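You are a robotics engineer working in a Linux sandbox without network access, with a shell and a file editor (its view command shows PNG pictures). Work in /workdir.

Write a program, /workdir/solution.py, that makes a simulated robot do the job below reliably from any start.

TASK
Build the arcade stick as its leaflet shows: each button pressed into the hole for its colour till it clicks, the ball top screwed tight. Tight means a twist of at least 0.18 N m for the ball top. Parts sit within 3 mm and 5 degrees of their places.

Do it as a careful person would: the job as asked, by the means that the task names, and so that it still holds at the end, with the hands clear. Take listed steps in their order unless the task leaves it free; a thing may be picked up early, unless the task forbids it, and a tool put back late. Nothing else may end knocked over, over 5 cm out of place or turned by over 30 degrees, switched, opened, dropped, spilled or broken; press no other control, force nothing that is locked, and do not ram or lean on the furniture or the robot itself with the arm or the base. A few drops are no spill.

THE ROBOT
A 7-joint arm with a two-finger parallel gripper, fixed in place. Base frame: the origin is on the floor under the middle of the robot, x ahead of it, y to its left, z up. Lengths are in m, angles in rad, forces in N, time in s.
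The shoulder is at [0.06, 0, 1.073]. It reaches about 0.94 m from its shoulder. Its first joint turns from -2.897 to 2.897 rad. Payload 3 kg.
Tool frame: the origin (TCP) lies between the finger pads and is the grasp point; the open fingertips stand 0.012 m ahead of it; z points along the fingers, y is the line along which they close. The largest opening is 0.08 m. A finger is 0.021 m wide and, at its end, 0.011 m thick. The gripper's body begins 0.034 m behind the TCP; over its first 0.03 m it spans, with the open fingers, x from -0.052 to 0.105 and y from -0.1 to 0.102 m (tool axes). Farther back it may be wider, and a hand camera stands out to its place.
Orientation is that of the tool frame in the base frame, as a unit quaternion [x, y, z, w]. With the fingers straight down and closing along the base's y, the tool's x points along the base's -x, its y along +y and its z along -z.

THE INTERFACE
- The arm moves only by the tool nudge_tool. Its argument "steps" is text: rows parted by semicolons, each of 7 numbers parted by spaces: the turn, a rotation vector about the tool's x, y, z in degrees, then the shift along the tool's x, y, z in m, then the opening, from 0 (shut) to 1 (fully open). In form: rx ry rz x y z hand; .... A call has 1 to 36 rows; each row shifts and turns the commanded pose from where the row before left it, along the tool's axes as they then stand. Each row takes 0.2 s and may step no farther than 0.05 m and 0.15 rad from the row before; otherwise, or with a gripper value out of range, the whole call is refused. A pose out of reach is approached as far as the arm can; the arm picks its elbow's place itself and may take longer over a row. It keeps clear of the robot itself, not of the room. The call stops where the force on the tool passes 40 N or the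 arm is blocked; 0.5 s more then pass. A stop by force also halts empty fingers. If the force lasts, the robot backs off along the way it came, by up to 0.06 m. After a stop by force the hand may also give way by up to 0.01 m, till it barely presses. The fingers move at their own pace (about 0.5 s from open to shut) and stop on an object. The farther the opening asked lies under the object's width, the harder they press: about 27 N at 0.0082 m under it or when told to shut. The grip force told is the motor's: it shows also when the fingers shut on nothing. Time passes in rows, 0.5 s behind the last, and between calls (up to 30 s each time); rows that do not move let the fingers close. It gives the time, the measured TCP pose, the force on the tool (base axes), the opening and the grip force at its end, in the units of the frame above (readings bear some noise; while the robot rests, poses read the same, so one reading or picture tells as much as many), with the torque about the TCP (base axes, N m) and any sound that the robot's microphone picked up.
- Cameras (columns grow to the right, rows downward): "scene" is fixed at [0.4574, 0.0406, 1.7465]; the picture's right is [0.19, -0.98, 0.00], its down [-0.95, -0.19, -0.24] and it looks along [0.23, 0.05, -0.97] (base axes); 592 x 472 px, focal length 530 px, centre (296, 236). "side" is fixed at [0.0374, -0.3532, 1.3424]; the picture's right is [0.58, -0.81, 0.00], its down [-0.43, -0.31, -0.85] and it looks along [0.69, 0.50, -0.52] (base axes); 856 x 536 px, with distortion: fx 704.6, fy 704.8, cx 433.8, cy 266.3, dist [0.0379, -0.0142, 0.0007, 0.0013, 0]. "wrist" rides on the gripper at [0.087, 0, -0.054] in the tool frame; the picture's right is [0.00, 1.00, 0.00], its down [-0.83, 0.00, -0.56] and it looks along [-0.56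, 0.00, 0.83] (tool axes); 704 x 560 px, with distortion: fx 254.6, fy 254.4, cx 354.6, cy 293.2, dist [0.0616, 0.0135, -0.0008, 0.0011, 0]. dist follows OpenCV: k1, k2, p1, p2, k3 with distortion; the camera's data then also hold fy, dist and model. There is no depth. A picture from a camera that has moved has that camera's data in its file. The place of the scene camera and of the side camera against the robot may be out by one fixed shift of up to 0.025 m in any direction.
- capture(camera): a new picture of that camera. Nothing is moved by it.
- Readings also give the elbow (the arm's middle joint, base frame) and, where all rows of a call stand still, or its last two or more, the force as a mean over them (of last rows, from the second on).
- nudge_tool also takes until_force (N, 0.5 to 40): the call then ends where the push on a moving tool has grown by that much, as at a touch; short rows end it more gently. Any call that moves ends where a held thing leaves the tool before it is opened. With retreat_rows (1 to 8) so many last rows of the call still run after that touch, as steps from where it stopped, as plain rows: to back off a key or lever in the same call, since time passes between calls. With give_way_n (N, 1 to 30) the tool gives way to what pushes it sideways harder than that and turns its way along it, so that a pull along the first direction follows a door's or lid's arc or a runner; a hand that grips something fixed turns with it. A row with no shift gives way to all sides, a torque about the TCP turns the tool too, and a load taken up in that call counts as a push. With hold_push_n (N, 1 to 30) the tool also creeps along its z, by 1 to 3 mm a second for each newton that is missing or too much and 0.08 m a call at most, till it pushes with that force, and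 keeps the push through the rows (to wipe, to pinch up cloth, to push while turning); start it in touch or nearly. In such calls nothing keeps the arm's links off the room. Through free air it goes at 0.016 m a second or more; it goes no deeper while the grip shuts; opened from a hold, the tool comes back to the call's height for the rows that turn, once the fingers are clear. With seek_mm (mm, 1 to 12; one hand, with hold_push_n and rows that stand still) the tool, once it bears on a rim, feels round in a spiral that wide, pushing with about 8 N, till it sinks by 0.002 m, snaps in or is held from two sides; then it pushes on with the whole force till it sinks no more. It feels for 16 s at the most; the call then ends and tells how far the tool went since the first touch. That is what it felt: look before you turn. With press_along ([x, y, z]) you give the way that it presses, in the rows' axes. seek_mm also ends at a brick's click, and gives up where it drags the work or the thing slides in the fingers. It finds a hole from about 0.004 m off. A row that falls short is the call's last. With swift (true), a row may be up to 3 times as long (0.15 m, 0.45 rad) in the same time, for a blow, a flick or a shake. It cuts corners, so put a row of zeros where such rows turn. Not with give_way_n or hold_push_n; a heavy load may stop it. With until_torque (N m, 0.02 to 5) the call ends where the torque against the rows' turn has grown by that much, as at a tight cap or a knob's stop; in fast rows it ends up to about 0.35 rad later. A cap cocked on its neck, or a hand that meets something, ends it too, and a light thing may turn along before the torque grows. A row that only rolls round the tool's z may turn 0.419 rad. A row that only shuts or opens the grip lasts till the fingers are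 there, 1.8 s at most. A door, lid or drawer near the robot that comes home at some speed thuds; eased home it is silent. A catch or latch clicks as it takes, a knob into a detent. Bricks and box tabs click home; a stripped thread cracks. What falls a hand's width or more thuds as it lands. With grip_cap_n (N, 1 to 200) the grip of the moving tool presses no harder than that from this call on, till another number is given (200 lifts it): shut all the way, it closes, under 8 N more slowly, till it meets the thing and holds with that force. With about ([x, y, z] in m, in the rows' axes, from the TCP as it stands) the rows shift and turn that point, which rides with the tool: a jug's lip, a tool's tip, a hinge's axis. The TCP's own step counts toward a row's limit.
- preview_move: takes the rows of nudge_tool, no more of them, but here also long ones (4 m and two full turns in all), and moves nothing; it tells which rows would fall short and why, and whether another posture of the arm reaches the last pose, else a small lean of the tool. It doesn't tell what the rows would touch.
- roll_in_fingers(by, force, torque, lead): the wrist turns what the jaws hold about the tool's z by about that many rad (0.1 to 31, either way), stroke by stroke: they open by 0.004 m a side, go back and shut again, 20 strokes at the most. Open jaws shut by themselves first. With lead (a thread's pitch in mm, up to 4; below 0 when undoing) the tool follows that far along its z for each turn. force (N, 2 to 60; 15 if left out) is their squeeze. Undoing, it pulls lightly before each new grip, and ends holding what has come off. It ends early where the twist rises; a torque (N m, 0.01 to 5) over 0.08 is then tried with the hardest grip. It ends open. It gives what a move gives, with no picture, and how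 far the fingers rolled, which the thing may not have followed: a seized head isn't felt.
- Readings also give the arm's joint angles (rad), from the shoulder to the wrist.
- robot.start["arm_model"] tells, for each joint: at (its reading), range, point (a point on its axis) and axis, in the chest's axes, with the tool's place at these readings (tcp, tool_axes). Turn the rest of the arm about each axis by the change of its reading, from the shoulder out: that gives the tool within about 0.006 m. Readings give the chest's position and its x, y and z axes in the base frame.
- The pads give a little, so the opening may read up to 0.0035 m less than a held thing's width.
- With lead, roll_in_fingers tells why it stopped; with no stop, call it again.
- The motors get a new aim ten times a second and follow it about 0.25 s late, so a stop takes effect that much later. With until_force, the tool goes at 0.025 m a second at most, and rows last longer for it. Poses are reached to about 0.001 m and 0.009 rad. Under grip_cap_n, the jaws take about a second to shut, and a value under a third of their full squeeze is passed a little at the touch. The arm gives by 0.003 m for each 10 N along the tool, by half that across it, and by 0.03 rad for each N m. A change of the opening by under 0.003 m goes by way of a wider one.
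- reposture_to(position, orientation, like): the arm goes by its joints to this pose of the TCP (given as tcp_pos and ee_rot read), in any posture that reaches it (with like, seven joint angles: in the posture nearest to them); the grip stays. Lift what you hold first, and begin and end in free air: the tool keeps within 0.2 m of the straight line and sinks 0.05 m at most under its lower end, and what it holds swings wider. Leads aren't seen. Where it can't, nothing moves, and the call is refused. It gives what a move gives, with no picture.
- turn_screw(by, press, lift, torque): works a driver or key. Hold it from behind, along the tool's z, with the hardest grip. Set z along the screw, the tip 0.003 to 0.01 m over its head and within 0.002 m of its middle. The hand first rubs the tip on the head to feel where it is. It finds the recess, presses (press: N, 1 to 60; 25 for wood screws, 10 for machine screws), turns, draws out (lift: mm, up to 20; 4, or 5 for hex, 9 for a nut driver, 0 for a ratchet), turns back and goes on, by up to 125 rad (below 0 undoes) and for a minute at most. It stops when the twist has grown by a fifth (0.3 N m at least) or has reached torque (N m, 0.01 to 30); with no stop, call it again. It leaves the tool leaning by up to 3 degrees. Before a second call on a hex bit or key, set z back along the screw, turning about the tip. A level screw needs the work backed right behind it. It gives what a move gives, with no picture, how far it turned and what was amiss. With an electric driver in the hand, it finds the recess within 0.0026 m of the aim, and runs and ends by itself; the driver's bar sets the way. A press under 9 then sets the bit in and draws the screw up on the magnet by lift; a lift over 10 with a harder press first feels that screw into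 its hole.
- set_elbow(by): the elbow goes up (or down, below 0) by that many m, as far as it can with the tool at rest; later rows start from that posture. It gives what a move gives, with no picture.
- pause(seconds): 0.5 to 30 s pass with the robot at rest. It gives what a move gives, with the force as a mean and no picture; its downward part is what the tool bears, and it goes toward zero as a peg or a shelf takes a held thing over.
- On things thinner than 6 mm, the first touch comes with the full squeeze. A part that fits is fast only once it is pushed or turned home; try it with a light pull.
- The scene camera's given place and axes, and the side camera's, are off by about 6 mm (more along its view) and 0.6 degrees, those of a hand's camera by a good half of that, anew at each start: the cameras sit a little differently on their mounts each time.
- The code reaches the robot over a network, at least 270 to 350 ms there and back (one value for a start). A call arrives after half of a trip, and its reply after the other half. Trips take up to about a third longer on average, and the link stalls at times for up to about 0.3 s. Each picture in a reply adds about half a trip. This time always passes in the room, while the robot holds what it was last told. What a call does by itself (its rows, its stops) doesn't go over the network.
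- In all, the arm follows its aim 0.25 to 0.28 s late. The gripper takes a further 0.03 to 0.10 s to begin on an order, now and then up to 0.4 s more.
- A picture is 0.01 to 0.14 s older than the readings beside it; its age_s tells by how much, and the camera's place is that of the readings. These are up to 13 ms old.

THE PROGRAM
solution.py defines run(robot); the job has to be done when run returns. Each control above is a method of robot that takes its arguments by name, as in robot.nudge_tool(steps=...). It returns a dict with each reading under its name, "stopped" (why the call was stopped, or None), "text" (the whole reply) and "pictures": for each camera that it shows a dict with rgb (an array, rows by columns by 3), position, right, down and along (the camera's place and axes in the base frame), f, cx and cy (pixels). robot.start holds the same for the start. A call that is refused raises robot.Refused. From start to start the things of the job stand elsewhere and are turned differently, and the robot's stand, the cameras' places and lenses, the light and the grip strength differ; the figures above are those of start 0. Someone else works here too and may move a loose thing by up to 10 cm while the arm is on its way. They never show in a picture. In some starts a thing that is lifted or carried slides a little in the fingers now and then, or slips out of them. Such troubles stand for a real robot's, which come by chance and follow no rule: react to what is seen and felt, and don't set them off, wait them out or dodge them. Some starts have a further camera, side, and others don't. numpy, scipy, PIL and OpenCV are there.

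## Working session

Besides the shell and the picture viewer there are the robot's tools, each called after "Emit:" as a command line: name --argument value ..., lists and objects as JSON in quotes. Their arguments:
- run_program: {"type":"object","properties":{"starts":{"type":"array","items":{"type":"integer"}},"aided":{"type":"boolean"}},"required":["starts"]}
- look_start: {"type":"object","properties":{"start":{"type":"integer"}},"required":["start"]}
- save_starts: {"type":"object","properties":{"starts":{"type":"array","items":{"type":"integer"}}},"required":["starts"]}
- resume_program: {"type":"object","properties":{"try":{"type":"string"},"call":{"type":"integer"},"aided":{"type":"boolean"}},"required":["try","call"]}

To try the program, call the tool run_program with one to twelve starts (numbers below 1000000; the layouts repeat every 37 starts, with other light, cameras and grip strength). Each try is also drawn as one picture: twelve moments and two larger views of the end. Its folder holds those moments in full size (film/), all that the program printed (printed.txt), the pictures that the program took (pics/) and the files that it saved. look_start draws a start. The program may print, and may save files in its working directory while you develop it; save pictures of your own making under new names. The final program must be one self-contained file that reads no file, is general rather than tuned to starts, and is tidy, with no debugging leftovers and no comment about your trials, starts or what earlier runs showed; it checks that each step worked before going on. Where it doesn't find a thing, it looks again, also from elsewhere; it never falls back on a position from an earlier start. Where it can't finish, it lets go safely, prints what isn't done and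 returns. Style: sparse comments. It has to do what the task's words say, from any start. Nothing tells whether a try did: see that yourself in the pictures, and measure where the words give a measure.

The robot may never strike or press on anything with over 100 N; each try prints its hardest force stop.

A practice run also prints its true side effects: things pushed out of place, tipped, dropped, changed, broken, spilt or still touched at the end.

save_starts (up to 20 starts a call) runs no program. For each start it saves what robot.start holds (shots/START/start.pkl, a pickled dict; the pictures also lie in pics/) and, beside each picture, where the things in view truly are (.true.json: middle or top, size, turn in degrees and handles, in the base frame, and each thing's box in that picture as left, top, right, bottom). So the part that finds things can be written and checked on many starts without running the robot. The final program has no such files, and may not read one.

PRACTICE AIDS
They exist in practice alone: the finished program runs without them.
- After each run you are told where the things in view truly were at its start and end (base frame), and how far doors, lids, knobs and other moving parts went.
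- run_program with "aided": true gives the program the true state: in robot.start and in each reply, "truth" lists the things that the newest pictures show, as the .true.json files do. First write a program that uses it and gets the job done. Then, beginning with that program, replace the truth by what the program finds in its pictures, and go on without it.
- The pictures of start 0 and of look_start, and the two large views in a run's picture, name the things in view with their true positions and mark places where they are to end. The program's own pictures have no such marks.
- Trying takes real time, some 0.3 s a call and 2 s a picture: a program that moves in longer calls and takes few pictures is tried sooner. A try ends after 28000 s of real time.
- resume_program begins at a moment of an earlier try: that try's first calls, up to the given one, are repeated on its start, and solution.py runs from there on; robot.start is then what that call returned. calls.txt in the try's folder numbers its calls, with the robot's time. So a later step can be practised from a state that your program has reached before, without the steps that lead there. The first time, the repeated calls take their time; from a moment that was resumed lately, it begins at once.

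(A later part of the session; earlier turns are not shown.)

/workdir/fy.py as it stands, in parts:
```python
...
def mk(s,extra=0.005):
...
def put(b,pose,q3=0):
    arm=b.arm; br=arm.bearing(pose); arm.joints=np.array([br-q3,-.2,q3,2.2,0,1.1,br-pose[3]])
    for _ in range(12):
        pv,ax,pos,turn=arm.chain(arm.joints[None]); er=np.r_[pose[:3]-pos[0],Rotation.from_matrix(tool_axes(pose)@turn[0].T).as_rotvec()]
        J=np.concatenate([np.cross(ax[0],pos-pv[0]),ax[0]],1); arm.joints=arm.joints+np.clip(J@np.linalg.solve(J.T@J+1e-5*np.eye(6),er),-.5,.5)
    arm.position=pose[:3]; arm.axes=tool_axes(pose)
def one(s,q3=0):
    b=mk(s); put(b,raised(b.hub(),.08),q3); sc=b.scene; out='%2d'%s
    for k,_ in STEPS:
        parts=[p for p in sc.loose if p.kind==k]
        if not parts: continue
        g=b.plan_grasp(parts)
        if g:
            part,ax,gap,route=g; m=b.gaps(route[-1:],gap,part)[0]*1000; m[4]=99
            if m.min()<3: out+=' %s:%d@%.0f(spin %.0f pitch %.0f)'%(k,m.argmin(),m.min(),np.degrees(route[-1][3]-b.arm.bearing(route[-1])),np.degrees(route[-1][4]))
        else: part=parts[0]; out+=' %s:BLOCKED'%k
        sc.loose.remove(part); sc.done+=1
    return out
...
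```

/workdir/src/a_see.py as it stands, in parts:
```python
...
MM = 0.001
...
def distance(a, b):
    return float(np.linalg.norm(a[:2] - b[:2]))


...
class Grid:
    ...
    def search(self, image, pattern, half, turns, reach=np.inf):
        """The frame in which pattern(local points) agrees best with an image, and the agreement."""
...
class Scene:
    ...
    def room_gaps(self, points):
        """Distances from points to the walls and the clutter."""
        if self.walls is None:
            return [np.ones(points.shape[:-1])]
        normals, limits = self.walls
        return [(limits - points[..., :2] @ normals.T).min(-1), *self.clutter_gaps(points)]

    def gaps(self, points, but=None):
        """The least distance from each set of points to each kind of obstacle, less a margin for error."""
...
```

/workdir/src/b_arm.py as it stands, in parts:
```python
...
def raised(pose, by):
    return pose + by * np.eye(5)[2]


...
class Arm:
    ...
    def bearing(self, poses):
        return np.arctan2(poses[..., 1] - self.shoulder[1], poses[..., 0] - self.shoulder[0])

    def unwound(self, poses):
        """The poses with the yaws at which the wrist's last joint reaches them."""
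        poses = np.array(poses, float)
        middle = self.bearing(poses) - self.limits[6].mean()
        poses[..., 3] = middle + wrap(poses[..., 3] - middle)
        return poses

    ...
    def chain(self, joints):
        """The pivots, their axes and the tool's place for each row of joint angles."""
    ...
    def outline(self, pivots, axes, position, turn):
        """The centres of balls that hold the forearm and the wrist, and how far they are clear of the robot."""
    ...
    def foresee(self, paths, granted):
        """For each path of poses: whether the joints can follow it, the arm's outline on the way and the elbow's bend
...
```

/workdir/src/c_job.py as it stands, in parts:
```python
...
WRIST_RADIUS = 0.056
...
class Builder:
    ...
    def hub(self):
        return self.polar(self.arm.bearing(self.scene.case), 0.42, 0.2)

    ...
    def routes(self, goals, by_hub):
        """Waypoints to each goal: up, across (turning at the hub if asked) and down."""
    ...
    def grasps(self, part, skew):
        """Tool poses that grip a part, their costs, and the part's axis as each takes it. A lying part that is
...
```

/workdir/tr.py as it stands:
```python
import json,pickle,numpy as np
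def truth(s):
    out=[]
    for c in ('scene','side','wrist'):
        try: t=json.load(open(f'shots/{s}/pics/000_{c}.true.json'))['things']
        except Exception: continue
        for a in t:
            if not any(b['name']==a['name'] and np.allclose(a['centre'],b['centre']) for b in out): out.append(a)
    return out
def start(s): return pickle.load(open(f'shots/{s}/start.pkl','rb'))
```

```bash
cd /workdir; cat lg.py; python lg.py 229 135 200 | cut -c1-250
```

```text
import sys,re,glob
# lg.py START|dir [from] [to] [pattern]
d=sorted(glob.glob('runs/*_start%s/log.txt'%sys.argv[1]))[-1][:-8] if sys.argv[1].isdigit() else sys.argv[1]
a,b=(int(sys.argv[2]),int(sys.argv[3])) if len(sys.argv)>3 else (0,10**6)
pat=sys.argv[4] if len(sys.argv)>4 else ''
n=0
for l in open(d+'/log.txt'):
    m=re.match(r'(\d+) ',l)
    if m: n=int(m.group(1))
    if not a<=n<=b: continue
    l=re.sub(r"\['mean force[^\]]*\]'\]",'',l.rstrip())
    l=re.sub(r"'mean force[^\]]*\]',? ?",'',l)
    l=re.sub(r" q \[[^\]]*\]",'',l)
    l=re.sub(r"nudge (move<)*",'',l)
    l=re.sub(r"stopped in row (\d+): the force on the tool changed.*",r'TOUCH\1',l)
    l=re.sub(r"'stops so far[^']*',? ?",'',l).replace('[]','')
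    l=re.sub(r"\s+",' ',l)
    l=re.sub(r"loose [^|]*",'',l) if 'loose' not in pat else l
    if re.search(pat,l): print(l[:200])
135 press_home t498 rows 3 [468.1 290.4 818.9] F [0.4, -0.1, -0.1] Mz 0.0 w0.1 
136 press_home t500 rows 3 [469.2 289.4 834.7] F [0.6, -0.1, 0.0] Mz 0.03 w0.1 
 NOPLAN [314.9 833.5 767. ] [ 58.2 562.2 493.2 44.7 13.5 124.8 387.2 287.8 394.6 64.9] free 13
 NOPLAN [314.9 833.5 767. ] [ 58.2 562.2 493.2 44.1 13.5 125.2 387.1 287.7 394.6 64.3] free 13
 plan [314.3 828.6 767. ] spin 190 pitch 50 legs 4 gaps [ 1 99 99 1 9 32 99 99 99 5]
137 close_in t513 rows 32 [314. 829.3 881.6] F [-0.1, -0.1, -0.4] Mz 0.01 w39.9 
138 LOOK #36 ['close_in', 'pick'] cpu125
 case False [385.4 359.7 794.1] [ 0.4 -1.3] | near purple [315.4 833.9 753.5] err[ 0.4 -0.1 0.5] tilt0
 NOPLAN [315.4 833.9 767. ] [ 58.2 562.2 493. 44.4 13.5 125. 387.4 288.2 395. 65.6] free 13
 NOPLAN [315.4 833.9 767. ] [ 58.2 562.2 493. 43.6 13.5 125.4 387.4 288.1 395. 65. ] free 13
 plan [314.8 829. 767. ] spin 189 pitch 50 legs 4 gaps [ 1 99 99 1 9 32 99 99 99 5]
139 feel<close_in t530 rows 36 [313.3 830.3 816.2] F [-0.4, 0.4, 0.6] Mz 0.01 w39.9 
140 feel<close_in t533 rows 12 [315.4 829.6 796.4] F [0.1, 0.2, -0.1] Mz 0.04 w39.9 
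141 LOOK #37 ['close_in', 'pick'] cpu133
 case False [385.4 359.7 794.1] [ 0.4 -1.3] | near purple [315.5 834. 753.5] err[0.5 0. 0.5] tilt0
 NOPLAN [315.5 834. 767. ] [ 58.2 562.2 493. 44.4 13.5 125. 387.5 288.2 395.1 65.6] free 13
 NOPLAN [315.5 834. 767. ] [ 58.2 562.2 493. 43.5 13.5 125.4 387.4 288.1 395.1 65.1] free 13
 plan [314.8 829. 767. ] spin 189 pitch 50 legs 4 gaps [ 1 99 99 1 9 32 99 99 99 5]
142 feel<close_in t547 rows 24 [318.9 831.6 779. ] F [-0.1, -0.7, -0.7] Mz 0.0 w39.9 ['the forearm leant on something, up to 35 N', 'hardest press of base, trunk or arm so far: 35 N']
143 pick<pick_upright<bring t548 rows 2 [317.9 832. 779.2] F [0.9, -1.1, 3.9] Mz -0.01 w22.6 ['the forearm leant on something, up to 35 N', 'hardest press of base, trunk or arm so far: 35 N']
144 pick<pick_upright<bring t550 rows 2 [317.8 831.5 778.7] F [-0.4, -0.8, -0.1] Mz 0.0 w39.8 ['the forearm leant on something, up to 32 N', 'hardest press of base, trunk or arm so far: 35 N']
!!!! SETBACK the fingers missed the part
145 rise<recover t552 rows 9 [313.7 830.9 870.1] F [0.2, 0.5, 0.2] Mz 0.02 w39.8 ['the forearm leant on something, up to 33 N', 'hardest press of base, trunk or arm so far: 35 N']
146 LOOK #38 ['recover', 'fit'] cpu141
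 case False [385.4 359.7 794.1] [ 0.4 -1.3] | near purple [318.5 833.1 753.5] err[0.5 0.1 0.5] tilt0
 plan [ 341.8 311.4 1020.5] spin 0 pitch 0 legs 4 gaps [99 99 99 99 99 99 99 99 99 99]
147 travel t563 rows 36 [ 338.1 342.2 1013.4] F [0.8, -0.1, 0.5] Mz 0.0 w39.8 ['hardest press of base, trunk or arm so far: 35 N']
148 travel t565 rows 5 [ 342. 311.1 1020.3] F [0.1, 0.8, 0.2] Mz -0.05 w39.8 ['hardest press of base, trunk or arm so far: 35 N']
149 repos regroup<recover<fit t566 rows 1 [ 342. 311.1 1020.4] F [-0.1, 0.6, 0.5] Mz -0.02 w39.8 ['hardest press of base, trunk or arm so far: 35 N']
 plan [385.4 359.7 980.5] spin 0 pitch 0 legs 4 gaps [99 99 99 99 99 99 99 99 99 99]
150 travel t568 rows 6 [385.4 360.3 979.7] F [0.1, 0.1, 0.6] Mz 0.02 w39.8 ['hardest press of base, trunk or arm so far: 35 N']
151 LOOK #39 ['view_from_above', 'look_at_case'] cpu144
 case True [386. 360.3 794.1] [ 1. -0.7] 
 plan [358.3 341.7 930.5] spin -0 pitch 0 legs 4 gaps [99 99 99 99 99 99 99 99 96 99]
152 travel t573 rows 5 [357.8 341.1 931.3] F [0.4, -0.6, -0.8] Mz -0.02 w39.8 ['hardest press of base, trunk or arm so far: 35 N']
153 LOOK #40 ['view_from_above', 'is_in_place'] cpu146
 case True [385.8 360.1 794.1] [ 0.8 -0.9] 
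 plan [358.1 341.5 930.5] spin 60 pitch 30 legs 4 gaps [99 99 99 99 99 99 99 99 99 99]
154 travel t579 rows 14 [358.1 341.5 931.4] F [0.0, -1.0, 0.5] Mz 0.01 w39.8 ['hardest press of base, trunk or arm so far: 35 N']
155 LOOK #41 ['view_from_above', 'is_in_place'] cpu148
 case True [385.6 360.1 794.1] [ 0.6 -0.9] 
 plan [357.9 341.5 930.5] spin 180 pitch 30 legs 4 gaps [99 99 99 99 99 99 99 99 97 99]
156 travel t587 rows 23 [358.3 341.3 930.7] F [0.3, -0.6, 0.8] Mz 0.02 w39.8 ['hardest press of base, trunk or arm so far: 35 N']
157 LOOK #42 ['view_from_above', 'is_in_place'] cpu150
 case True [386.1 360.2 794.1] [ 1.1 -0.8] 
 NOPLAN [318.5 833.1 767. ] [ 61. 559.7 490.1 41.7 13.5 123.2 385.5 286.6 393.5 70. ] free 13
 NOPLAN [318.5 833.1 767. ] [ 61. 559.7 490.1 40.9 13.5 123.2 385.4 286.5 393.5 69.5] free 13
 NOPLAN [322. 829.5 767. ] [ 66. 564.7 495. 45.2 13.5 123.8 390.4 291.5 398.5 74.3] free 8
 plan [318.5 713.1 940.5] spin 3 pitch 0 legs 4 gaps [56 99 99 99 99 99 99 99 99 99]
158 travel t604 rows 29 [317.7 713.5 941.3] F [0.0, 0.6, 0.2] Mz -0.01 w39.8 ['hardest press of base, trunk or arm so far: 35 N']
159 LOOK #43 ['view_from_above', 'work_for_grasp'] cpu160
 case False [386.1 360.2 794.1] [ 1.1 -0.8] 
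 NOPLAN [318.5 833.1 767. ] [ 61. 559.7 490.1 41.7 13.5 123.1 385.5 286.6 393.5 61.6] free 13
 NOPLAN [318.5 833.1 767. ] [ 61. 559.7 490.1 40.9 13.5 123.1 385.4 286.5 393.5 61.6] free 13
 NOPLAN [322. 829.5 767. ] [ 66. 564.7 495. 45.2 13.5 123.8 390.4 291.5 398.5 65.6] free 8
 plan [ 341.9 311.4 1020.5] spin 0 pitch 0 legs 4 gaps [99 99 99 99 99 99 99 99 99 99]
160 travel t619 rows 17 [ 342.9 312. 1020.6] F [0.0, -0.3, 0.6] Mz -0.01 w39.8 ['hardest press of base, trunk or arm so far: 35 N']
161 repos regroup<work_for_grasp<close_in t621 rows 1 [ 342.8 311.9 1020.6] F [-0.3, 0.0, 0.6] Mz -0.01 w39.8 ['hardest press of base, trunk or arm so far: 35 N']
 NOPLAN [318.5 833.1 767. ] [ 61. 559.7 490.1 41.7 13.5 123.1 385.5 286.6 393.5 61.6] free 13
 NOPLAN [318.5 833.1 767. ] [ 61. 559.7 490.1 40.9 13.5 123.1 385.4 286.5 393.5 61.6] free 13
 NOPLAN [322. 829.5 767. ] [ 66. 564.7 495. 45.2 13.5 123.8 390.4 291.5 398.5 65.6] free 8
 plan [ 341.9 311.4 1020.5] spin 0 pitch 0 legs 4 gaps [99 99 99 99 99 99 99 99 99 99]
162 travel t631 rows 4 [ 341.7 311.4 1020.8] F [0.0, 0.6, -0.2] Mz -0.03 w39.8 ['hardest press of base, trunk or arm so far: 35 N']
163 repos regroup<work_for_grasp<close_in t634 rows 1 [ 341.7 311.7 1020.8] F [0.8, -0.7, -0.1] Mz -0.01 w39.8 ['hardest press of base, trunk or arm so far: 35 N']
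 NOPLAN [318.5 833.1 767. ] [ 61. 559.7 490.1 41.7 13.5 123.1 385.5 286.6 393.5 61.6] free 13
 NOPLAN [318.5 833.1 767. ] [ 61. 559.7 490.1 40.9 13.5 123.1 385.4 286.5 393.5 61.6] free 13
 NOPLAN [322. 829.5 767. ] [ 66. 564.7 495. 45.2 13.5 123.8 390.4 291.5 398.5 65.6] free 8
 plan [ 341.9 311.4 1020.5] spin 0 pitch 0 legs 4 gaps [99 99 99 99 99 99 99 99 99 99]
164 travel t643 rows 3 [ 341.7 311.5 1020.9] F [0.1, 0.3, -0.7] Mz -0.01 w39.8 ['hardest press of base, trunk or arm so far: 35 N']
165 repos regroup<work_for_grasp<close_in t645 rows 1 [ 341.9 311.4 1020.8] F [0.1, -0.1, 0.5] Mz 0.0 w39.8 ['hardest press of base, trunk or arm so far: 35 N']
 NOPLAN [318.5 833.1 767. ] [ 61. 559.7 490.1 41.7 13.5 123.1 385.5 286.6 393.5 61.6] free 13
 NOPLAN [318.5 833.1 767. ] [ 61. 559.7 490.1 40.9 13.5 123.1 385.4 286.5 393.5 61.6] free 13
 NOPLAN [322. 829.5 767. ] [ 66. 564.7 495. 45.2 13.5 123.8 390.4 291.5 398.5 65.6] free 8
 plan [318.2 830.6 785.3] spin 190 pitch 50 legs 4 gaps [ 2 99 99 5 28 45 99 99 99 22]
166 drag t658 rows 36 [318.5 815.3 884.9] F [0.3, 0.0, 1.4] Mz 0.0 w0.0 ['hardest press of base, trunk or arm so far: 35 N']
167 drag t660 rows 3 [318.1 830.2 880. ] F [-0.4, -0.7, 0.2] Mz 0.01 w0.0 ['hardest press of base, trunk or arm so far: 35 N']
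168 LOOK #44 ['drag', 'work_for_grasp'] cpu193
 case False [386.1 360.2 794.1] [ 1.1 -0.8] | near purple [318.5 833.1 753.5] err[0.5 0.1 0.5] tilt0
169 feel<drag t670 rows 36 [318. 834.3 815. ] F [0.0, 0.1, 0.1] Mz 0.01 w0.0 ['hardest press of base, trunk or arm so far: 35 N']
170 feel<drag t674 rows 15 [317.7 830.9 788. ] F [0.1, 0.7, 0.2] Mz 0.01 w0.0 ['hardest press of base, trunk or arm so far: 35 N']
171 feel<drag t678 rows 24 [318.6 830.2 781.7] F [0.3, 0.5, 0.5] Mz -0.04 w0.0 ['hardest press of base, trunk or arm so far: 35 N', "TOUCH17
172 drag<work_for_grasp t682 rows 19 [338.2 784.9 773.4] F [0.2, -0.9, 0.0] Mz -0.02 w0.0 ['hardest press of base, trunk or arm so far: 35 N']
173 rise<drag t685 rows 10 [337.4 784.7 881.1] F [0.8, -0.8, 0.1] Mz -0.03 w0.0 ['hardest press of base, trunk or arm so far: 35 N']
174 LOOK #45 ['drag', 'work_for_grasp'] cpu194
 case False [386.1 360.2 794.1] [ 1.1 -0.8] 
 plan [312.7 719.8 940.5] spin 63 pitch 0 legs 4 gaps [99 99 99 99 99 99 99 99 99 99]
175 travel t694 rows 25 [312.3 721. 941.2] F [-0.6, -0.5, -0.3] Mz 0.02 w0.0 ['hardest press of base, trunk or arm so far: 35 N']
176 LOOK #46 ['view_from_above', 'find'] cpu197
 case False [386.1 360.2 794.1] [ 1.1 -0.8] 
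 NOPLAN [312.7 839.8 767. ] [ 52.2 568.5 498.7 47.2 13.5 131.5 393.6 293.7 400.3 65.4] free 13
 NOPLAN [312.7 839.8 767. ] [ 52.2 568.5 498.7 47.1 13.5 131.9 393.5 293.7 400.3 64.8] free 13
 NOPLAN [316.2 836.3 767. ] [ 57.2 573.5 503.7 52.1 13.5 136.8 398.5 298.7 405.3 69.6] free 10
 plan [312.7 719.8 940.5] spin 3 pitch 0 legs 4 gaps [48 99 99 99 99 99 99 99 99 99]
177 travel t708 rows 13 [312.6 720.2 941.2] F [-0.3, 0.3, 0.0] Mz -0.02 w0.0 ['hardest press of base, trunk or arm so far: 35 N']
178 LOOK #47 ['view_from_above', 'work_for_grasp'] cpu207
 case False [386.1 360.2 794.1] [ 1.1 -0.8] 
 NOPLAN [312.7 839.8 767. ] [ 52.2 568.5 498.7 47.2 13.5 131.5 393.6 293.7 400.3 65.4] free 10
 NOPLAN [312.7 839.8 767. ] [ 52.2 568.5 498.7 47.1 13.5 131.9 393.5 293.7 400.3 64.8] free 10
 NOPLAN [316.2 836.3 767. ] [ 57.2 573.5 503.7 52.1 13.5 136.8 398.5 298.7 405.3 69.6] free 8
 plan [ 341.9 311.4 1020.5] spin 0 pitch 0 legs 4 gaps [99 99 99 99 99 99 99 99 99 99]
179 travel t723 rows 17 [ 341.5 311.6 1019.3] F [0.4, 0.9, 0.9] Mz -0.03 w0.0 ['hardest press of base, trunk or arm so far: 35 N']
180 repos regroup<work_for_grasp<close_in t725 rows 1 [ 341.6 311.5 1019.6] F [0.4, -0.4, -0.4] Mz 0.0 w0.0 ['hardest press of base, trunk or arm so far: 35 N']
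 NOPLAN [312.7 839.8 767. ] [ 52.2 568.5 498.7 47.2 13.5 131.5 393.6 293.7 400.3 65.4] free 10
 NOPLAN [312.7 839.8 767. ] [ 52.2 568.5 498.7 47.1 13.5 131.9 393.5 293.7 400.3 64.8] free 10
 NOPLAN [316.2 836.3 767. ] [ 57.2 573.5 503.7 52.1 13.5 136.8 398.5 298.7 405.3 69.6] free 8
 plan [ 341.9 311.4 1020.5] spin 0 pitch 0 legs 4 gaps [99 99 99 99 99 99 99 99 99 99]
181 travel t735 rows 4 [ 341.5 311.6 1020.5] F [0.2, 0.4, -0.3] Mz -0.02 w0.0 ['hardest press of base, trunk or arm so far: 35 N']
182 repos regroup<work_for_grasp<close_in t737 rows 1 [ 342. 311.8 1020.5] F [0.9, 0.3, 0.2] Mz 0.01 w0.0 ['hardest press of base, trunk or arm so far: 35 N']
 NOPLAN [312.7 839.8 767. ] [ 52.2 568.5 498.7 47.2 13.5 131.5 393.6 293.7 400.3 65.4] free 10
 NOPLAN [312.7 839.8 767. ] [ 52.2 568.5 498.7 47.1 13.5 131.9 393.5 293.7 400.3 64.8] free 10
 NOPLAN [316.2 836.3 767. ] [ 57.2 573.5 503.7 52.1 13.5 136.8 398.5 298.7 405.3 69.6] free 8
 plan [ 341.9 311.4 1020.5] spin 0 pitch 0 legs 4 gaps [99 99 99 99 99 99 99 99 99 99]
183 travel t747 rows 4 [ 341.4 312.1 1020.5] F [0.1, -0.2, 0.7] Mz 0.0 w0.0 ['hardest press of base, trunk or arm so far: 35 N']
184 repos regroup<work_for_grasp<close_in t749 rows 1 [ 341.4 312.5 1020.3] F [-1.0, 0.5, -0.3] Mz 0.01 w0.0 ['hardest press of base, trunk or arm so far: 35 N']
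 NOPLAN [312.7 839.8 767. ] [ 52.2 568.5 498.7 47.2 13.5 131.5 393.6 293.7 400.3 65.4] free 10
 NOPLAN [312.7 839.8 767. ] [ 52.2 568.5 498.7 47.1 13.5 131.9 393.5 293.7 400.3 64.8] free 10
 NOPLAN [316.2 836.3 767. ] [ 57.2 573.5 503.7 52.1 13.5 136.8 398.5 298.7 405.3 69.6] free 8
 NOPLAN [311.5 841. 785.4] [ 50.4 568.6 497. 48. 28. 135.2 393.1 295.4 399.1 69.3] free 13
 NOPLAN [341.2 674.9 783.4] [188.9 424.7 406.2 107.9 26. 48.5 227.3 126.9 233.7 -0.1] free 0
 plan [413.4 699.7 781.5] spin 4 pitch 0 legs 4 gaps [99 99 99 14 28 37 99 75 99 31]
185 drag t768 rows 16 [414.2 699.4 880. ] F [0.4, -0.7, -0.4] Mz 0.03 w0.0 ['hardest press of base, trunk or arm so far: 35 N']
186 LOOK #48 ['drag', 'work_for_grasp'] cpu249
 case False [386.1 360.2 794.1] [ 1.1 -0.8] | near yellow [413.4 699.7 753.5] err[ 0.4 -0.3 0.5] tilt0
187 feel<drag t778 rows 36 [412.7 699.7 814.3] F [0.5, -1.1, -0.1] Mz -0.01 w0.0 ['hardest press of base, trunk or arm so far: 35 N']
188 feel<drag t783 rows 17 [413.2 700. 783.6] F [-0.3, -0.9, 0.8] Mz -0.02 w0.0 ['hardest press of base, trunk or arm so far: 35 N']
189 feel<drag t787 rows 22 [413.5 700. 778.1] F [0.5, -0.5, 0.3] Mz 0.01 w0.0 ['hardest press of base, trunk or arm so far: 35 N', "TOUCH16
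190 drag<work_for_grasp t791 rows 19 [448.8 664.6 777.9] F [0.0, -0.3, -0.4] Mz -0.02 w0.0 ['hardest press of base, trunk or arm so far: 35 N']
191 rise<drag t794 rows 9 [448.4 664.7 880.1] F [-0.3, 0.2, -0.6] Mz 0.01 w0.0 ['hardest press of base, trunk or arm so far: 35 N']
192 LOOK #49 ['drag', 'work_for_grasp'] cpu251
 case False [386.1 360.2 794.1] [ 1.1 -0.8] | near yellow [447.9 665.1 753.5] err[-0.1 0.1 0.5] tilt0
 NOPLAN [312.7 839.8 767. ] [ 52.2 568.5 498.7 47.2 13.5 134. 393.6 293.7 400.3 65.4] free 10
 NOPLAN [312.7 839.8 767. ] [ 52.2 568.5 498.7 47.1 13.5 133.8 393.5 293.7 400.3 64.8] free 10
 NOPLAN [316.2 836.3 767. ] [ 57.2 573.5 503.7 52.1 13.5 138.8 398.5 298.7 405.3 69.6] free 8
 plan [312.7 719.8 940.5] spin 3 pitch 0 legs 4 gaps [48 99 99 99 99 99 99 99 99 99]
193 travel t808 rows 10 [312.5 719.6 940.4] F [-0.2, -0.2, -0.6] Mz 0.03 w0.0 ['hardest press of base, trunk or arm so far: 35 N']
194 LOOK #50 ['view_from_above', 'work_for_grasp'] cpu262
 case False [386.1 360.2 794.1] [ 1.1 -0.8] 
 NOPLAN [312.7 839.8 767. ] [ 52.2 568.5 498.7 47.2 13.5 133.2 393.6 293.7 400.3 65.4] free 10
 NOPLAN [312.7 839.8 767. ] [ 52.2 568.5 498.7 47.1 13.5 133.1 393.5 293.7 400.3 64.8] free 10
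 NOPLAN [316.2 836.3 767. ] [ 57.2 573.5 503.7 52.1 13.5 138. 398.5 298.7 405.3 69.6] free 8
 plan [ 341.9 311.4 1020.5] spin 0 pitch 0 legs 4 gaps [99 99 99 99 99 99 99 99 99 99]
195 travel t823 rows 17 [ 342.7 312.3 1022.2] F [-0.6, 0.1, -0.5] Mz 0.0 w0.0 ['hardest press of base, trunk or arm so far: 35 N']
196 repos regroup<work_for_grasp<close_in t825 rows 1 [ 342.9 312.4 1021.8] F [0.3, -0.7, -0.2] Mz -0.01 w0.0 ['hardest press of base, trunk or arm so far: 35 N']
 NOPLAN [312.7 839.8 767. ] [ 52.2 568.5 498.7 47.2 13.5 133.2 393.6 293.7 400.3 65.4] free 10
 NOPLAN [312.7 839.8 767. ] [ 52.2 568.5 498.7 47.1 13.5 133.1 393.5 293.7 400.3 64.8] free 10
 NOPLAN [316.2 836.3 767. ] [ 57.2 573.5 503.7 52.1 13.5 138. 398.5 298.7 405.3 69.6] free 8
 plan [ 341.9 311.4 1020.5] spin 0 pitch 0 legs 4 gaps [99 99 99 99 99 99 99 99 99 99]
197 travel t834 rows 4 [ 341.4 310.8 1021.2] F [-0.3, -0.4, -0.9] Mz -0.01 w0.0 ['hardest press of base, trunk or arm so far: 35 N']
198 repos regroup<work_for_grasp<close_in t837 rows 1 [ 341.7 311.3 1021.5] F [-0.4, -0.7, -0.5] Mz 0.01 w0.0 ['hardest press of base, trunk or arm so far: 35 N']
 NOPLAN [312.7 839.8 767. ] [ 52.2 568.5 498.7 47.2 13.5 133.2 393.6 293.7 400.3 65.4] free 10
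 NOPLAN [312.7 839.8 767. ] [ 52.2 568.5 498.7 47.1 13.5 133.1 393.5 293.7 400.3 64.8] free 10
 NOPLAN [316.2 836.3 767. ] [ 57.2 573.5 503.7 52.1 13.5 138. 398.5 298.7 405.3 69.6] free 8
 plan [ 341.9 311.4 1020.5] spin 0 pitch 0 legs 4 gaps [99 99 99 99 99 99 99 99 99 99]
199 travel t847 rows 4 [ 341.5 311.2 1020.7] F [0.1, 0.6, -0.3] Mz 0.0 w0.0 ['hardest press of base, trunk or arm so far: 35 N']
200 repos regroup<work_for_grasp<close_in t849 rows 1 [ 341.7 311. 1020.5] F [1.0, 0.6, -0.2] Mz -0.02 w0.0 ['hardest press of base, trunk or arm so far: 35 N']
 NOPLAN [312.7 839.8 767. ] [ 52.2 568.5 498.7 47.2 13.5 133.2 393.6 293.7 400.3 65.4] free 10
 NOPLAN [312.7 839.8 767. ] [ 52.2 568.5 498.7 47.1 13.5 133.1 393.5 293.7 400.3 64.8] free 10
 NOPLAN [316.2 836.3 767. ] [ 57.2 573.5 503.7 52.1 13.5 138. 398.5 298.7 405.3 69.6] free 8
 NOPLAN [311.5 841. 785.4] [ 50.4 568.6 497. 48. 28. 135.3 393.1 295.4 399.1 69.3] free 13
 NOPLAN [340.8 674.8 783.4] [188.7 424.9 406.6 108.2 26. 63.3 227.3 126.8 233.5 -0.1] free 0
 plan [447.9 665.1 781.5] spin 0 pitch 0 legs 4 gaps [99 99 99 25 28 45 99 61 99 31]
```

View /workdir/runs/030_start229/film.png

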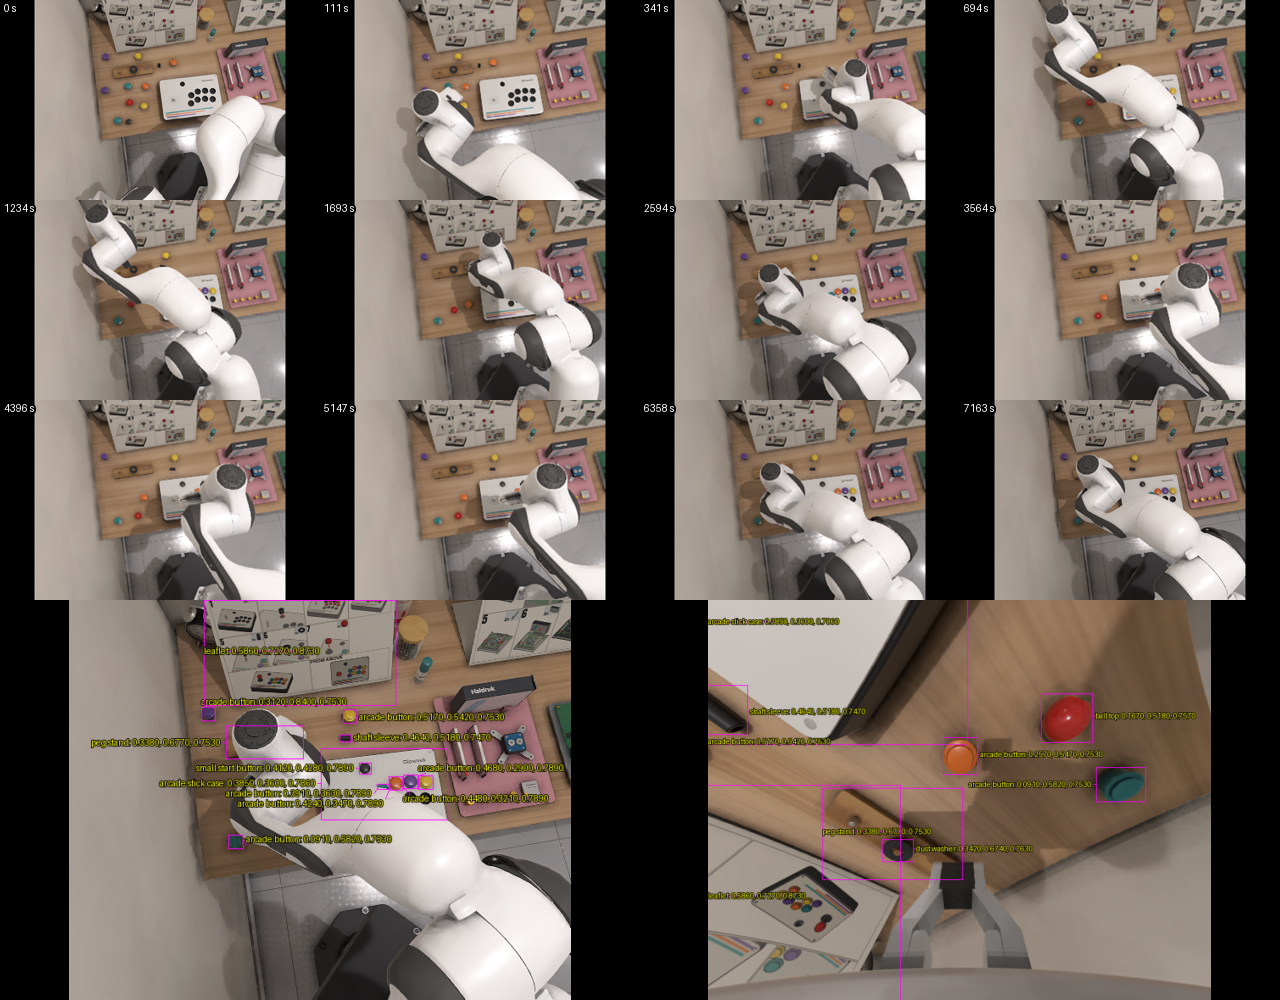

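```bash
cd /workdir && grep -E "^(137|140|142|145|170|171|172) " runs/030_start229/log.txt | sed 's/.*rows//' | cut -c1-130; cat > fq.py <<'E'
from fy import *
b=mk(229); sc=b.scene; arm=b.arm
np.set_printoptions(precision=0)
import re
for n in (137,140,142,171):
    l=[l for l in open('runs/030_start229/log.txt') if l.startswith('%d '%n)][0]
    q=np.array([float(x) for x in re.search(r' q \[([^\]]*)\]',l).group(1).split()])
    pv,ax,pos,turn=arm.chain(q[None]); balls,clear=arm.outline(pv,ax,pos,turn)
    print(n,'tcp',pos[0]*1000)
    for c in balls[:,0]: print('   ',c*1000, (np.array(sc.room_gaps(c[None]))[:,0]*1000))
print(sc.stand, [a for a in truth(7) if 'stand' in a['name']])
E
python fq.py; sed -n '/def room_gaps/,/def floor_under/p;/def gaps/,/^$/p' src/a_see.py | head -70
```

```text
 32 [314.  829.3 881.6] F [-0.1, -0.1, -0.4] Mz 0.01 w39.9 q [ 0.8  1.2  0.6  1.1 -1.2  0.1 -2.7] ['mean force: [0.17, 0.97, 0.42]
 12 [315.4 829.6 796.4] F [0.1, 0.2, -0.1] Mz 0.04 w39.9 q [ 0.9  1.4  0.6  0.9 -1.1  0.1 -2.7] ['mean force: [0.09, -0.01, -0.16]
 24 [318.9 831.6 779. ] F [-0.1, -0.7, -0.7] Mz 0.0 w39.9 q [ 0.9  1.5  0.6  0.8 -1.1  0.1 -2.8] ['mean force: [-0.07, -0.26, 0.22
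 9 [313.7 830.9 870.1] F [0.2, 0.5, 0.2] Mz 0.02 w39.8 q [ 0.8  1.3  0.6  1.1 -1.1  0.1 -2.7] ['mean force: [0.19, -0.28, 0.03]', 
 15 [317.7 830.9 788. ] F [0.1, 0.7, 0.2] Mz 0.01 w0.0 q [ 0.9  1.5  0.6  0.9 -1.1  0.1 -2.8] ['mean force: [-0.11, 0.11, 0.27]', 
 24 [318.6 830.2 781.7] F [0.3, 0.5, 0.5] Mz -0.04 w0.0 q [ 0.9  1.5  0.6  0.9 -1.1  0.1 -2.8] ['hardest press of base, trunk or a
 19 [338.2 784.9 773.4] F [0.2, -0.9, 0.0] Mz -0.02 w0.0 q [ 0.8  1.4  0.4  1.1 -1.2 -0.1 -2.6] ['mean force: [-0.01, -0.01, -0.29
137 tcp [346. 828. 916.]
    [261. 598. 936.] [208. 473. 498. 292.]
    [268. 525. 991.] [265. 444. 488. 360.]
    [ 249.  261. 1124.] [438. 421. 522. 595.]
    [350. 612. 979.] [261. 442. 417. 246.]
    [ 328.  460. 1073.] [353. 422. 444. 398.]
    [ 316.  376. 1125.] [404. 428. 461. 482.]
    [324. 722. 996.] [165. 535. 467. 197.]
    [ 316.  686. 1023.] [185. 529. 473. 236.]
    [ 309.  651. 1050.] [205. 525. 481. 276.]
140 tcp [323. 847. 847.]
    [227. 622. 876.] [167. 497. 537. 270.]
    [237. 548. 931.] [226. 455. 513. 338.]
    [ 224.  282. 1059.] [406. 389. 519. 572.]
    [321. 631. 908.] [227. 447. 444. 222.]
    [ 303.  480. 1004.] [321. 403. 452. 372.]
    [ 293.  396. 1057.] [374. 396. 460. 455.]
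    [305. 742. 929.] [137. 538. 483. 169.]
    [299. 706. 956.] [158. 527. 484. 205.]
    [293. 671. 983.] [179. 518. 486. 245.]
142 tcp [349. 837. 807.]
    [241. 618. 841.] [180. 479. 521. 250.]
    [248. 544. 896.] [237. 434. 502. 320.]
    [ 222.  279. 1027.] [406. 368. 513. 561.]
    [336. 621. 871.] [245. 421. 427. 203.]
    [311. 472. 968.] [333. 375. 436. 357.]
    [ 297.  389. 1023.] [381. 367. 445. 442.]
    [326. 733. 891.] [159. 508. 459. 142.]
    [319. 698. 918.] [178. 497. 460. 183.]
    [311. 664. 946.] [197. 487. 462. 220.]
171 tcp [306. 826. 765.]
    [213. 605. 818.] [169. 487. 547. 265.]
    [226. 535. 877.] [228. 438. 523. 331.]
    [ 222.  279. 1027.] [406. 368. 513. 561.]
    [309. 616. 843.] [230. 430. 453. 212.]
    [297. 472. 952.] [322. 375. 449. 358.]
    [ 290.  393. 1012.] [374. 365. 449. 439.]
    [293. 727. 856.] [139. 521. 491. 153.]
    [289. 694. 886.] [160. 506. 489. 189.]
    [285. 661. 917.] [180. 494. 486. 227.]
[ 0.  1.  1. -1.] []
    def room_gaps(self, points):
        """Distances from points to the walls and the clutter."""
        if self.walls is None:
            return [np.ones(points.shape[:-1])]
        normals, limits = self.walls
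        return [(limits - points[..., :2] @ normals.T).min(-1), *self.clutter_gaps(points)]

    def gaps(self, points, but=None):
    def gaps(self, points, but=None):
        """The least distance from each set of points to each kind of obstacle, less a margin for error."""
        """The least distance from each set of points to each kind of obstacle, less a margin for error."""
        def post(base, radius, top):
        def post(base, radius, top):
            return prism(np.linalg.norm(points[..., :2] - base[:2], axis=-1) - radius, z - top)
            return prism(np.linalg.norm(points[..., :2] - base[:2], axis=-1) - radius, z - top)


        def parts(some):
            return np.min([np.ones(z.shape)] + [post(p.centre, np.linalg.norm((p.points - p.centre)[:, :2], axis=1).max(),
                                                     p.points[:, 2].max()) for p in some if p is not but], 0)

        z, panel = points[..., 2], self.case[2]
        gaps = [gap - 5 * MM for gap in self.room_gaps(points)]
        gaps += [z - self.desk - MM, parts(self.loose) - 1.5 * MM, parts(self.fitted_parts()) - MM,
                 prism(box_distance(to_local(self.case, points), CASE_HALF + 2 * MM), z - panel - 2 * MM),
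                 post(to_world(self.case, SHAFT), 6 * MM, panel + SHAFT_HEIGHT + 2 * MM)]
        if self.stand is not None:
            board = prism(box_distance(to_local(self.stand, points), STAND_HALF + 2 * MM), z - self.desk - STAND_HEIGHT)
            pegs = [post(to_world(self.stand, np.array([k * PEG_PITCH, 0, 0])), 9 * MM, self.desk + PEG_HEIGHT)
                    for k in (-1, 0, 1)]
            gaps.append(np.min([board, *pegs], 0) - MM)
        return np.stack([gap.min(-1) for gap in gaps], -1)
```

```bash
cd /workdir && cat > fq.py <<'E'
from fy import *
import sys
b=mk(229); sc=b.scene; arm=b.arm
np.set_printoptions(precision=0)
p=max(sc.loose,key=lambda p:distance(p.centre,arm.shoulder))
for c in ((315,834),(318.5,833.1),(312.7,839.8)):
  p.centre[:2]=np.array(c)*MM
  for off in (0,5*MM):
    put(b,raised(b.hub(),.08),0)
    goals,costs,axes=b.grasps(p,0)
    goals[:, :2] += off * np.sign(goals[:, 4:].round(3)) * np.c_[np.cos(goals[:, 3]), np.sin(goals[:, 3])]
    goals=arm.unwound(goals); g=b.gaps(goals,.040,p)
    i=np.flatnonzero((g.min(1)>-6*MM)); routes=b.routes(goals[i],False)
    paths=np.concatenate([np.linspace(routes[:,k],routes[:,k+1],n+1,axis=1)[:,1:] for k,n in enumerate((3,24,4))],1)
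    able,balls,bend=arm.foresee(paths,3)
    print(c,off)
    for k,j in enumerate(i):
        if bend[k]>.06: print('   spin %.0f pitch %.0f'%(np.degrees(goals[j,3]-arm.bearing(goals[j])),np.degrees(goals[j,4])),'wall %.0f leaflet %.0f min %.0f'%(g[j,0]*1e3,g[j,3]*1e3,g[j].min()*1e3),able[k],'bend %.2f'%bend[k],'low',(sc.gaps(balls[:,k,-1][None])[0]-WRIST_RADIUS).clip(-1,.099)*1000)
E
python fq.py; sed -n '/def clutter_gaps/,/def room_gaps/p' src/a_see.py
```

```text
(315, 834) 0
   spin 62 pitch 5 wall 14 leaflet 5 min 5 False bend 0.66 low [99. 99. 99. 99. 99. 99. 99. 99. 99. 99.]
   spin 62 pitch 20 wall -5 leaflet 15 min -5 False bend 0.55 low [99. 99. 99. 99. 99. 99. 99. 99. 99. 99.]
   spin 70 pitch 0 wall 19 leaflet 13 min 13 False bend 0.12 low [99. 99. 99. 99. 99. 99. 99. 99. 99. 99.]
   spin 70 pitch 5 wall 12 leaflet 17 min 12 False bend 0.55 low [99. 99. 99. 99. 99. 99. 99. 99. 99. 99.]
   spin 77 pitch -10 wall 23 leaflet 1 min 1 False bend 0.66 low [99. 99. 99. 99. 99. 99. 99. 99. 99. 99.]
   spin 77 pitch 5 wall 8 leaflet 15 min 8 False bend 0.55 low [99. 99. 99. 99. 99. 99. 99. 99. 99. 99.]
   spin 77 pitch 10 wall -0 leaflet 20 min -0 False bend 0.20 low [94. 99. 99. 99. 99. 99. 99. 99. 99. 99.]
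   spin 85 pitch 5 wall -3 leaflet 4 min -3 False bend 0.55 low [78. 99. 99. 99. 99. 99. 99. 99. 99. 99.]
   spin 190 pitch 45 wall -4 leaflet -5 min -5 True bend 0.37 low [76. 99. 99. 99. 99. 99. 99. 99. 99. 99.]
   spin 190 pitch 50 wall -2 leaflet -2 min -2 True bend 0.34 low [61. 99. 99. 99. 99. 99. 99. 99. 99. 99.]
   spin -88 pitch 25 wall 2 leaflet -5 min -5 False bend 0.41 low [-124.  -19.  -18.   51. -134.  -35.   99.   89.   99.  -21.]
   spin 55 pitch 10 wall 5 leaflet -5 min -5 False bend 0.55 low [-187.  -68.  -14.   53. -292.  -13.   99.   99.   99.   -4.]
(315, 834) 0.005
   spin 62 pitch 5 wall 9 leaflet 9 min 9 False bend 0.20 low [99. 99. 99. 99. 99. 99. 99. 99. 99. 99.]
   spin 62 pitch 15 wall -4 leaflet 16 min -4 False bend 0.23 low [99. 99. 99. 99. 99. 99. 99. 99. 99. 99.]
   spin 70 pitch 0 wall 19 leaflet 13 min 13 False bend 0.12 low [99. 99. 99. 99. 99. 99. 99. 99. 99. 99.]
   spin 69 pitch 5 wall 7 leaflet 22 min 7 False bend 0.63 low [99. 99. 99. 99. 99. 99. 99. 99. 99. 99.]
   spin 69 pitch 10 wall -0 leaflet 25 min -0 False bend 0.55 low [99. 99. 99. 99. 99. 99. 99. 99. 99. 99.]
   spin 77 pitch 5 wall 3 leaflet 16 min 3 False bend 0.55 low [99. 99. 99. 99. 99. 99. 99. 99. 99. 99.]
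   spin 77 pitch 10 wall -5 leaflet 21 min -5 False bend 0.55 low [99. 99. 99. 99. 99. 99. 99. 99. 99. 99.]
   spin 190 pitch 40 wall -4 leaflet -4 min -4 True bend 0.42 low [99. 99. 99. 99. 99. 99. 99. 99. 99. 99.]
   spin 190 pitch 45 wall -1 leaflet -1 min -1 True bend 0.42 low [99. 99. 99. 99. 99. 99. 99. 99. 99. 99.]
   spin 190 pitch 50 wall 1 leaflet 1 min 1 True bend 0.38 low [95. 99. 99. 99. 99. 99. 99. 99. 99. 99.]
   spin -80 pitch 15 wall -2 leaflet 0 min -2 False bend 0.55 low [78. 99. 99. 99. 99. 99. 99. 99. 99. 99.]
   spin 54 pitch 5 wall 7 leaflet -3 min -3 False bend 0.29 low [71. 99. 99. 99. 99. 99. 99. 99. 99. 99.]
   spin 54 pitch 10 wall -0 leaflet 1 min -0 False bend 0.55 low [51. 99. 99. 99. 99. 99. 99. 99. 99. 99.]
(318.5, 833.1) 0
   spin 62 pitch 0 wall 24 leaflet -2 min -2 False bend 0.55 low [99. 99. 99. 99. 99. 99. 99. 99. 99. 99.]
   spin 62 pitch 10 wall 11 leaflet 4 min 4 False bend 0.07 low [99. 99. 99. 99. 99. 99. 99. 99. 99. 99.]
   spin 62 pitch 15 wall 4 leaflet 8 min 4 False bend 0.32 low [99. 99. 99. 99. 99. 99. 99. 99. 99. 99.]
   spin 62 pitch 20 wall -1 leaflet 12 min -1 False bend 0.55 low [99. 99. 99. 99. 99. 99. 99. 99. 99. 99.]
   spin 70 pitch -5 wall 26 leaflet 1 min 1 False bend 0.83 low [99. 99. 99. 99. 99. 99. 99. 99. 99. 99.]
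   spin 70 pitch 10 wall 8 leaflet 17 min 8 False bend 0.55 low [99. 99. 99. 99. 99. 99. 99. 99. 99. 99.]
   spin 70 pitch 15 wall 2 leaflet 21 min 2 False bend 0.55 low [99. 99. 99. 99. 99. 99. 99. 99. 99. 99.]
   spin 77 pitch -10 wall 26 leaflet -1 min -1 False bend 0.55 low [99. 99. 99. 99. 99. 99. 99. 99. 99. 99.]
   spin 77 pitch 5 wall 11 leaflet 13 min 11 False bend 0.55 low [99. 99. 99. 99. 99. 99. 99. 99. 99. 99.]
   spin 77 pitch 15 wall -5 leaflet 23 min -5 False bend 0.55 low [95. 99. 99. 99. 99. 99. 99. 99. 99. 99.]
   spin 85 pitch 0 wall 8 leaflet -3 min -3 False bend 0.55 low [86. 99. 99. 99. 99. 99. 99. 99. 99. 99.]
   spin 85 pitch 5 wall 0 leaflet 2 min 0 False bend 0.55 low [80. 99. 99. 99. 99. 99. 99. 99. 99. 99.]
   spin 190 pitch 50 wall 1 leaflet -4 min -4 True bend 0.34 low [78. 99. 99. 99. 99. 99. 99. 99. 99. 99.]
   spin 55 pitch 15 wall 2 leaflet -4 min -4 False bend 0.74 low [-149.   99.   99.   45. -244.  -25.   99.   99.   99.  -22.]
(318.5, 833.1) 0.005
   spin 62 pitch 0 wall 24 leaflet -2 min -2 False bend 0.55 low [99. 99. 99. 99. 99. 99. 99. 99. 99. 99.]
   spin 62 pitch 5 wall 12 leaflet 5 min 5 False bend 0.55 low [99. 99. 99. 99. 99. 99. 99. 99. 99. 99.]
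   spin 62 pitch 10 wall 6 leaflet 9 min 6 False bend 0.55 low [99. 99. 99. 99. 99. 99. 99. 99. 99. 99.]
   spin 62 pitch 15 wall -1 leaflet 13 min -1 False bend 0.60 low [99. 99. 99. 99. 99. 99. 99. 99. 99. 99.]
   spin 69 pitch 5 wall 10 leaflet 18 min 10 False bend 0.13 low [99. 99. 99. 99. 99. 99. 99. 99. 99. 99.]
   spin 69 pitch 15 wall -3 leaflet 26 min -3 False bend 0.43 low [99. 99. 99. 99. 99. 99. 99. 99. 99. 99.]
   spin 78 pitch -10 wall 31 leaflet -3 min -3 False bend 0.55 low [99. 99. 99. 99. 99. 99. 99. 99. 99. 99.]
   spin 77 pitch 5 wall 6 leaflet 14 min 6 False bend 0.55 low [99. 99. 99. 99. 99. 99. 99. 99. 99. 99.]
   spin 77 pitch 10 wall -2 leaflet 19 min -2 False bend 0.47 low [99. 99. 99. 99. 99. 99. 99. 99. 99. 99.]
   spin 85 pitch 0 wall 8 leaflet -3 min -3 False bend 0.55 low [99. 99. 99. 99. 99. 99. 99. 99. 99. 99.]
   spin 84 pitch 5 wall -5 leaflet 5 min -5 False bend 0.55 low [99. 99. 99. 99. 99. 99. 99. 99. 99. 99.]
   spin 182 pitch 50 wall -4 leaflet 12 min -4 True bend 0.35 low [92. 99. 99. 99. 99. 99. 99. 99. 99. 99.]
   spin 190 pitch 40 wall -1 leaflet -6 min -6 True bend 0.41 low [81. 99. 99. 99. 99. 99. 99. 99. 99. 99.]
   spin 190 pitch 45 wall 2 leaflet -3 min -3 True bend 0.42 low [73. 99. 99. 99. 99. 99. 99. 99. 99. 99.]
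   spin 190 pitch 50 wall 4 leaflet -0 min -0 True bend 0.38 low [69. 99. 99. 99. 99. 99. 99. 99. 99. 99.]
   spin -87 pitch 15 wall -3 leaflet -5 min -5 False bend 0.55 low [69. 99. 99. 99. 99. 99. 99. 99. 99. 99.]
   spin -80 pitch 10 wall -4 leaflet 3 min -4 False bend 0.55 low [53. 99. 99. 99. 99. 99. 99. 99. 99. 99.]
   spin 54 pitch 10 wall 3 leaflet -2 min -2 False bend 0.55 low [-134.  -36.    5.   74. -217.  -38.   99.   86.   99.  -25.]
(312.7, 839.8) 0
   spin 62 pitch 5 wall 8 leaflet 9 min 8 False bend 0.55 low [99. 99. 99. 99. 99. 99. 99. 99. 99. 99.]
   spin 62 pitch 10 wall 2 leaflet 13 min 2 False bend 0.55 low [99. 99. 99. 99. 99. 99. 99. 99. 99. 99.]
   spin 62 pitch 15 wall -5 leaflet 16 min -5 False bend 0.55 low [99. 99. 99. 99. 99. 99. 99. 99. 99. 99.]
   spin 69 pitch -10 wall 22 leaflet 2 min 2 False bend 0.68 low [99. 99. 99. 99. 99. 99. 99. 99. 99. 99.]
   spin 69 pitch 5 wall 6 leaflet 22 min 6 False bend 0.55 low [99. 99. 99. 99. 99. 99. 99. 99. 99. 99.]
   spin 77 pitch -15 wall 21 leaflet -6 min -6 False bend 0.17 low [99. 99. 99. 99. 99. 99. 99. 99. 99. 99.]
   spin 77 pitch -10 wall 17 leaflet -1 min -1 False bend 0.55 low [99. 99. 99. 99. 99. 99. 99. 99. 99. 99.]
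   spin 77 pitch 5 wall 2 leaflet 13 min 2 False bend 0.55 low [99. 99. 99. 99. 99. 99. 99. 99. 99. 99.]
   spin 84 pitch 0 wall -1 leaflet -3 min -3 False bend 0.15 low [99. 99. 99. 99. 99. 99. 99. 99. 99. 99.]
   spin -88 pitch 25 wall -4 leaflet -6 min -6 False bend 0.55 low [99. 99. 99. 99. 99. 99. 99. 99. 99. 99.]
   spin 54 pitch 10 wall -1 leaflet 2 min -1 False bend 0.55 low [90. 99. 99. 99. 99. 99. 99. 99. 99. 99.]
(312.7, 839.8) 0.005
   spin 61 pitch 5 wall 3 leaflet 14 min 3 False bend 1.05 low [99. 99. 99. 99. 99. 99. 99. 99. 99. 99.]
   spin 61 pitch 10 wall -3 leaflet 17 min -3 False bend 0.55 low [99. 99. 99. 99. 99. 99. 99. 99. 99. 99.]
   spin 69 pitch 10 wall -6 leaflet 28 min -6 False bend 0.73 low [99. 99. 99. 99. 99. 99. 99. 99. 99. 99.]
   spin 77 pitch -10 wall 22 leaflet -2 min -2 False bend 0.30 low [99. 99. 99. 99. 99. 99. 99. 99. 99. 99.]
   spin 84 pitch 0 wall -1 leaflet -3 min -3 False bend 0.15 low [99. 99. 99. 99. 99. 99. 99. 99. 99. 99.]
   spin 189 pitch 50 wall -4 leaflet -1 min -4 True bend 0.34 low [99. 99. 99. 99. 99. 99. 99. 99. 99. 99.]
   spin 54 pitch 10 wall -6 leaflet 6 min -6 False bend 0.55 low [92. 99. 99. 99. 99. 99. 99. 99. 99. 99.]
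    def clutter_gaps(self, points):
        """Distances from points to the mat, to tall clutter and to the leaning leaflets."""
        height = points[..., 2] - self.desk
        mat, tall, sheet, past = (self.grid.read(image, points)
                                  for image in (self.to_mat, self.to_tall, self.to_sheet, self.past_sheet_edge))
        return [prism(mat, height - 0.04), prism(tall, height - 0.17),
                np.maximum(prism(sheet, height - 0.28), 0.43 * height - 0.9 * past)]

    def room_gaps(self, points):
```

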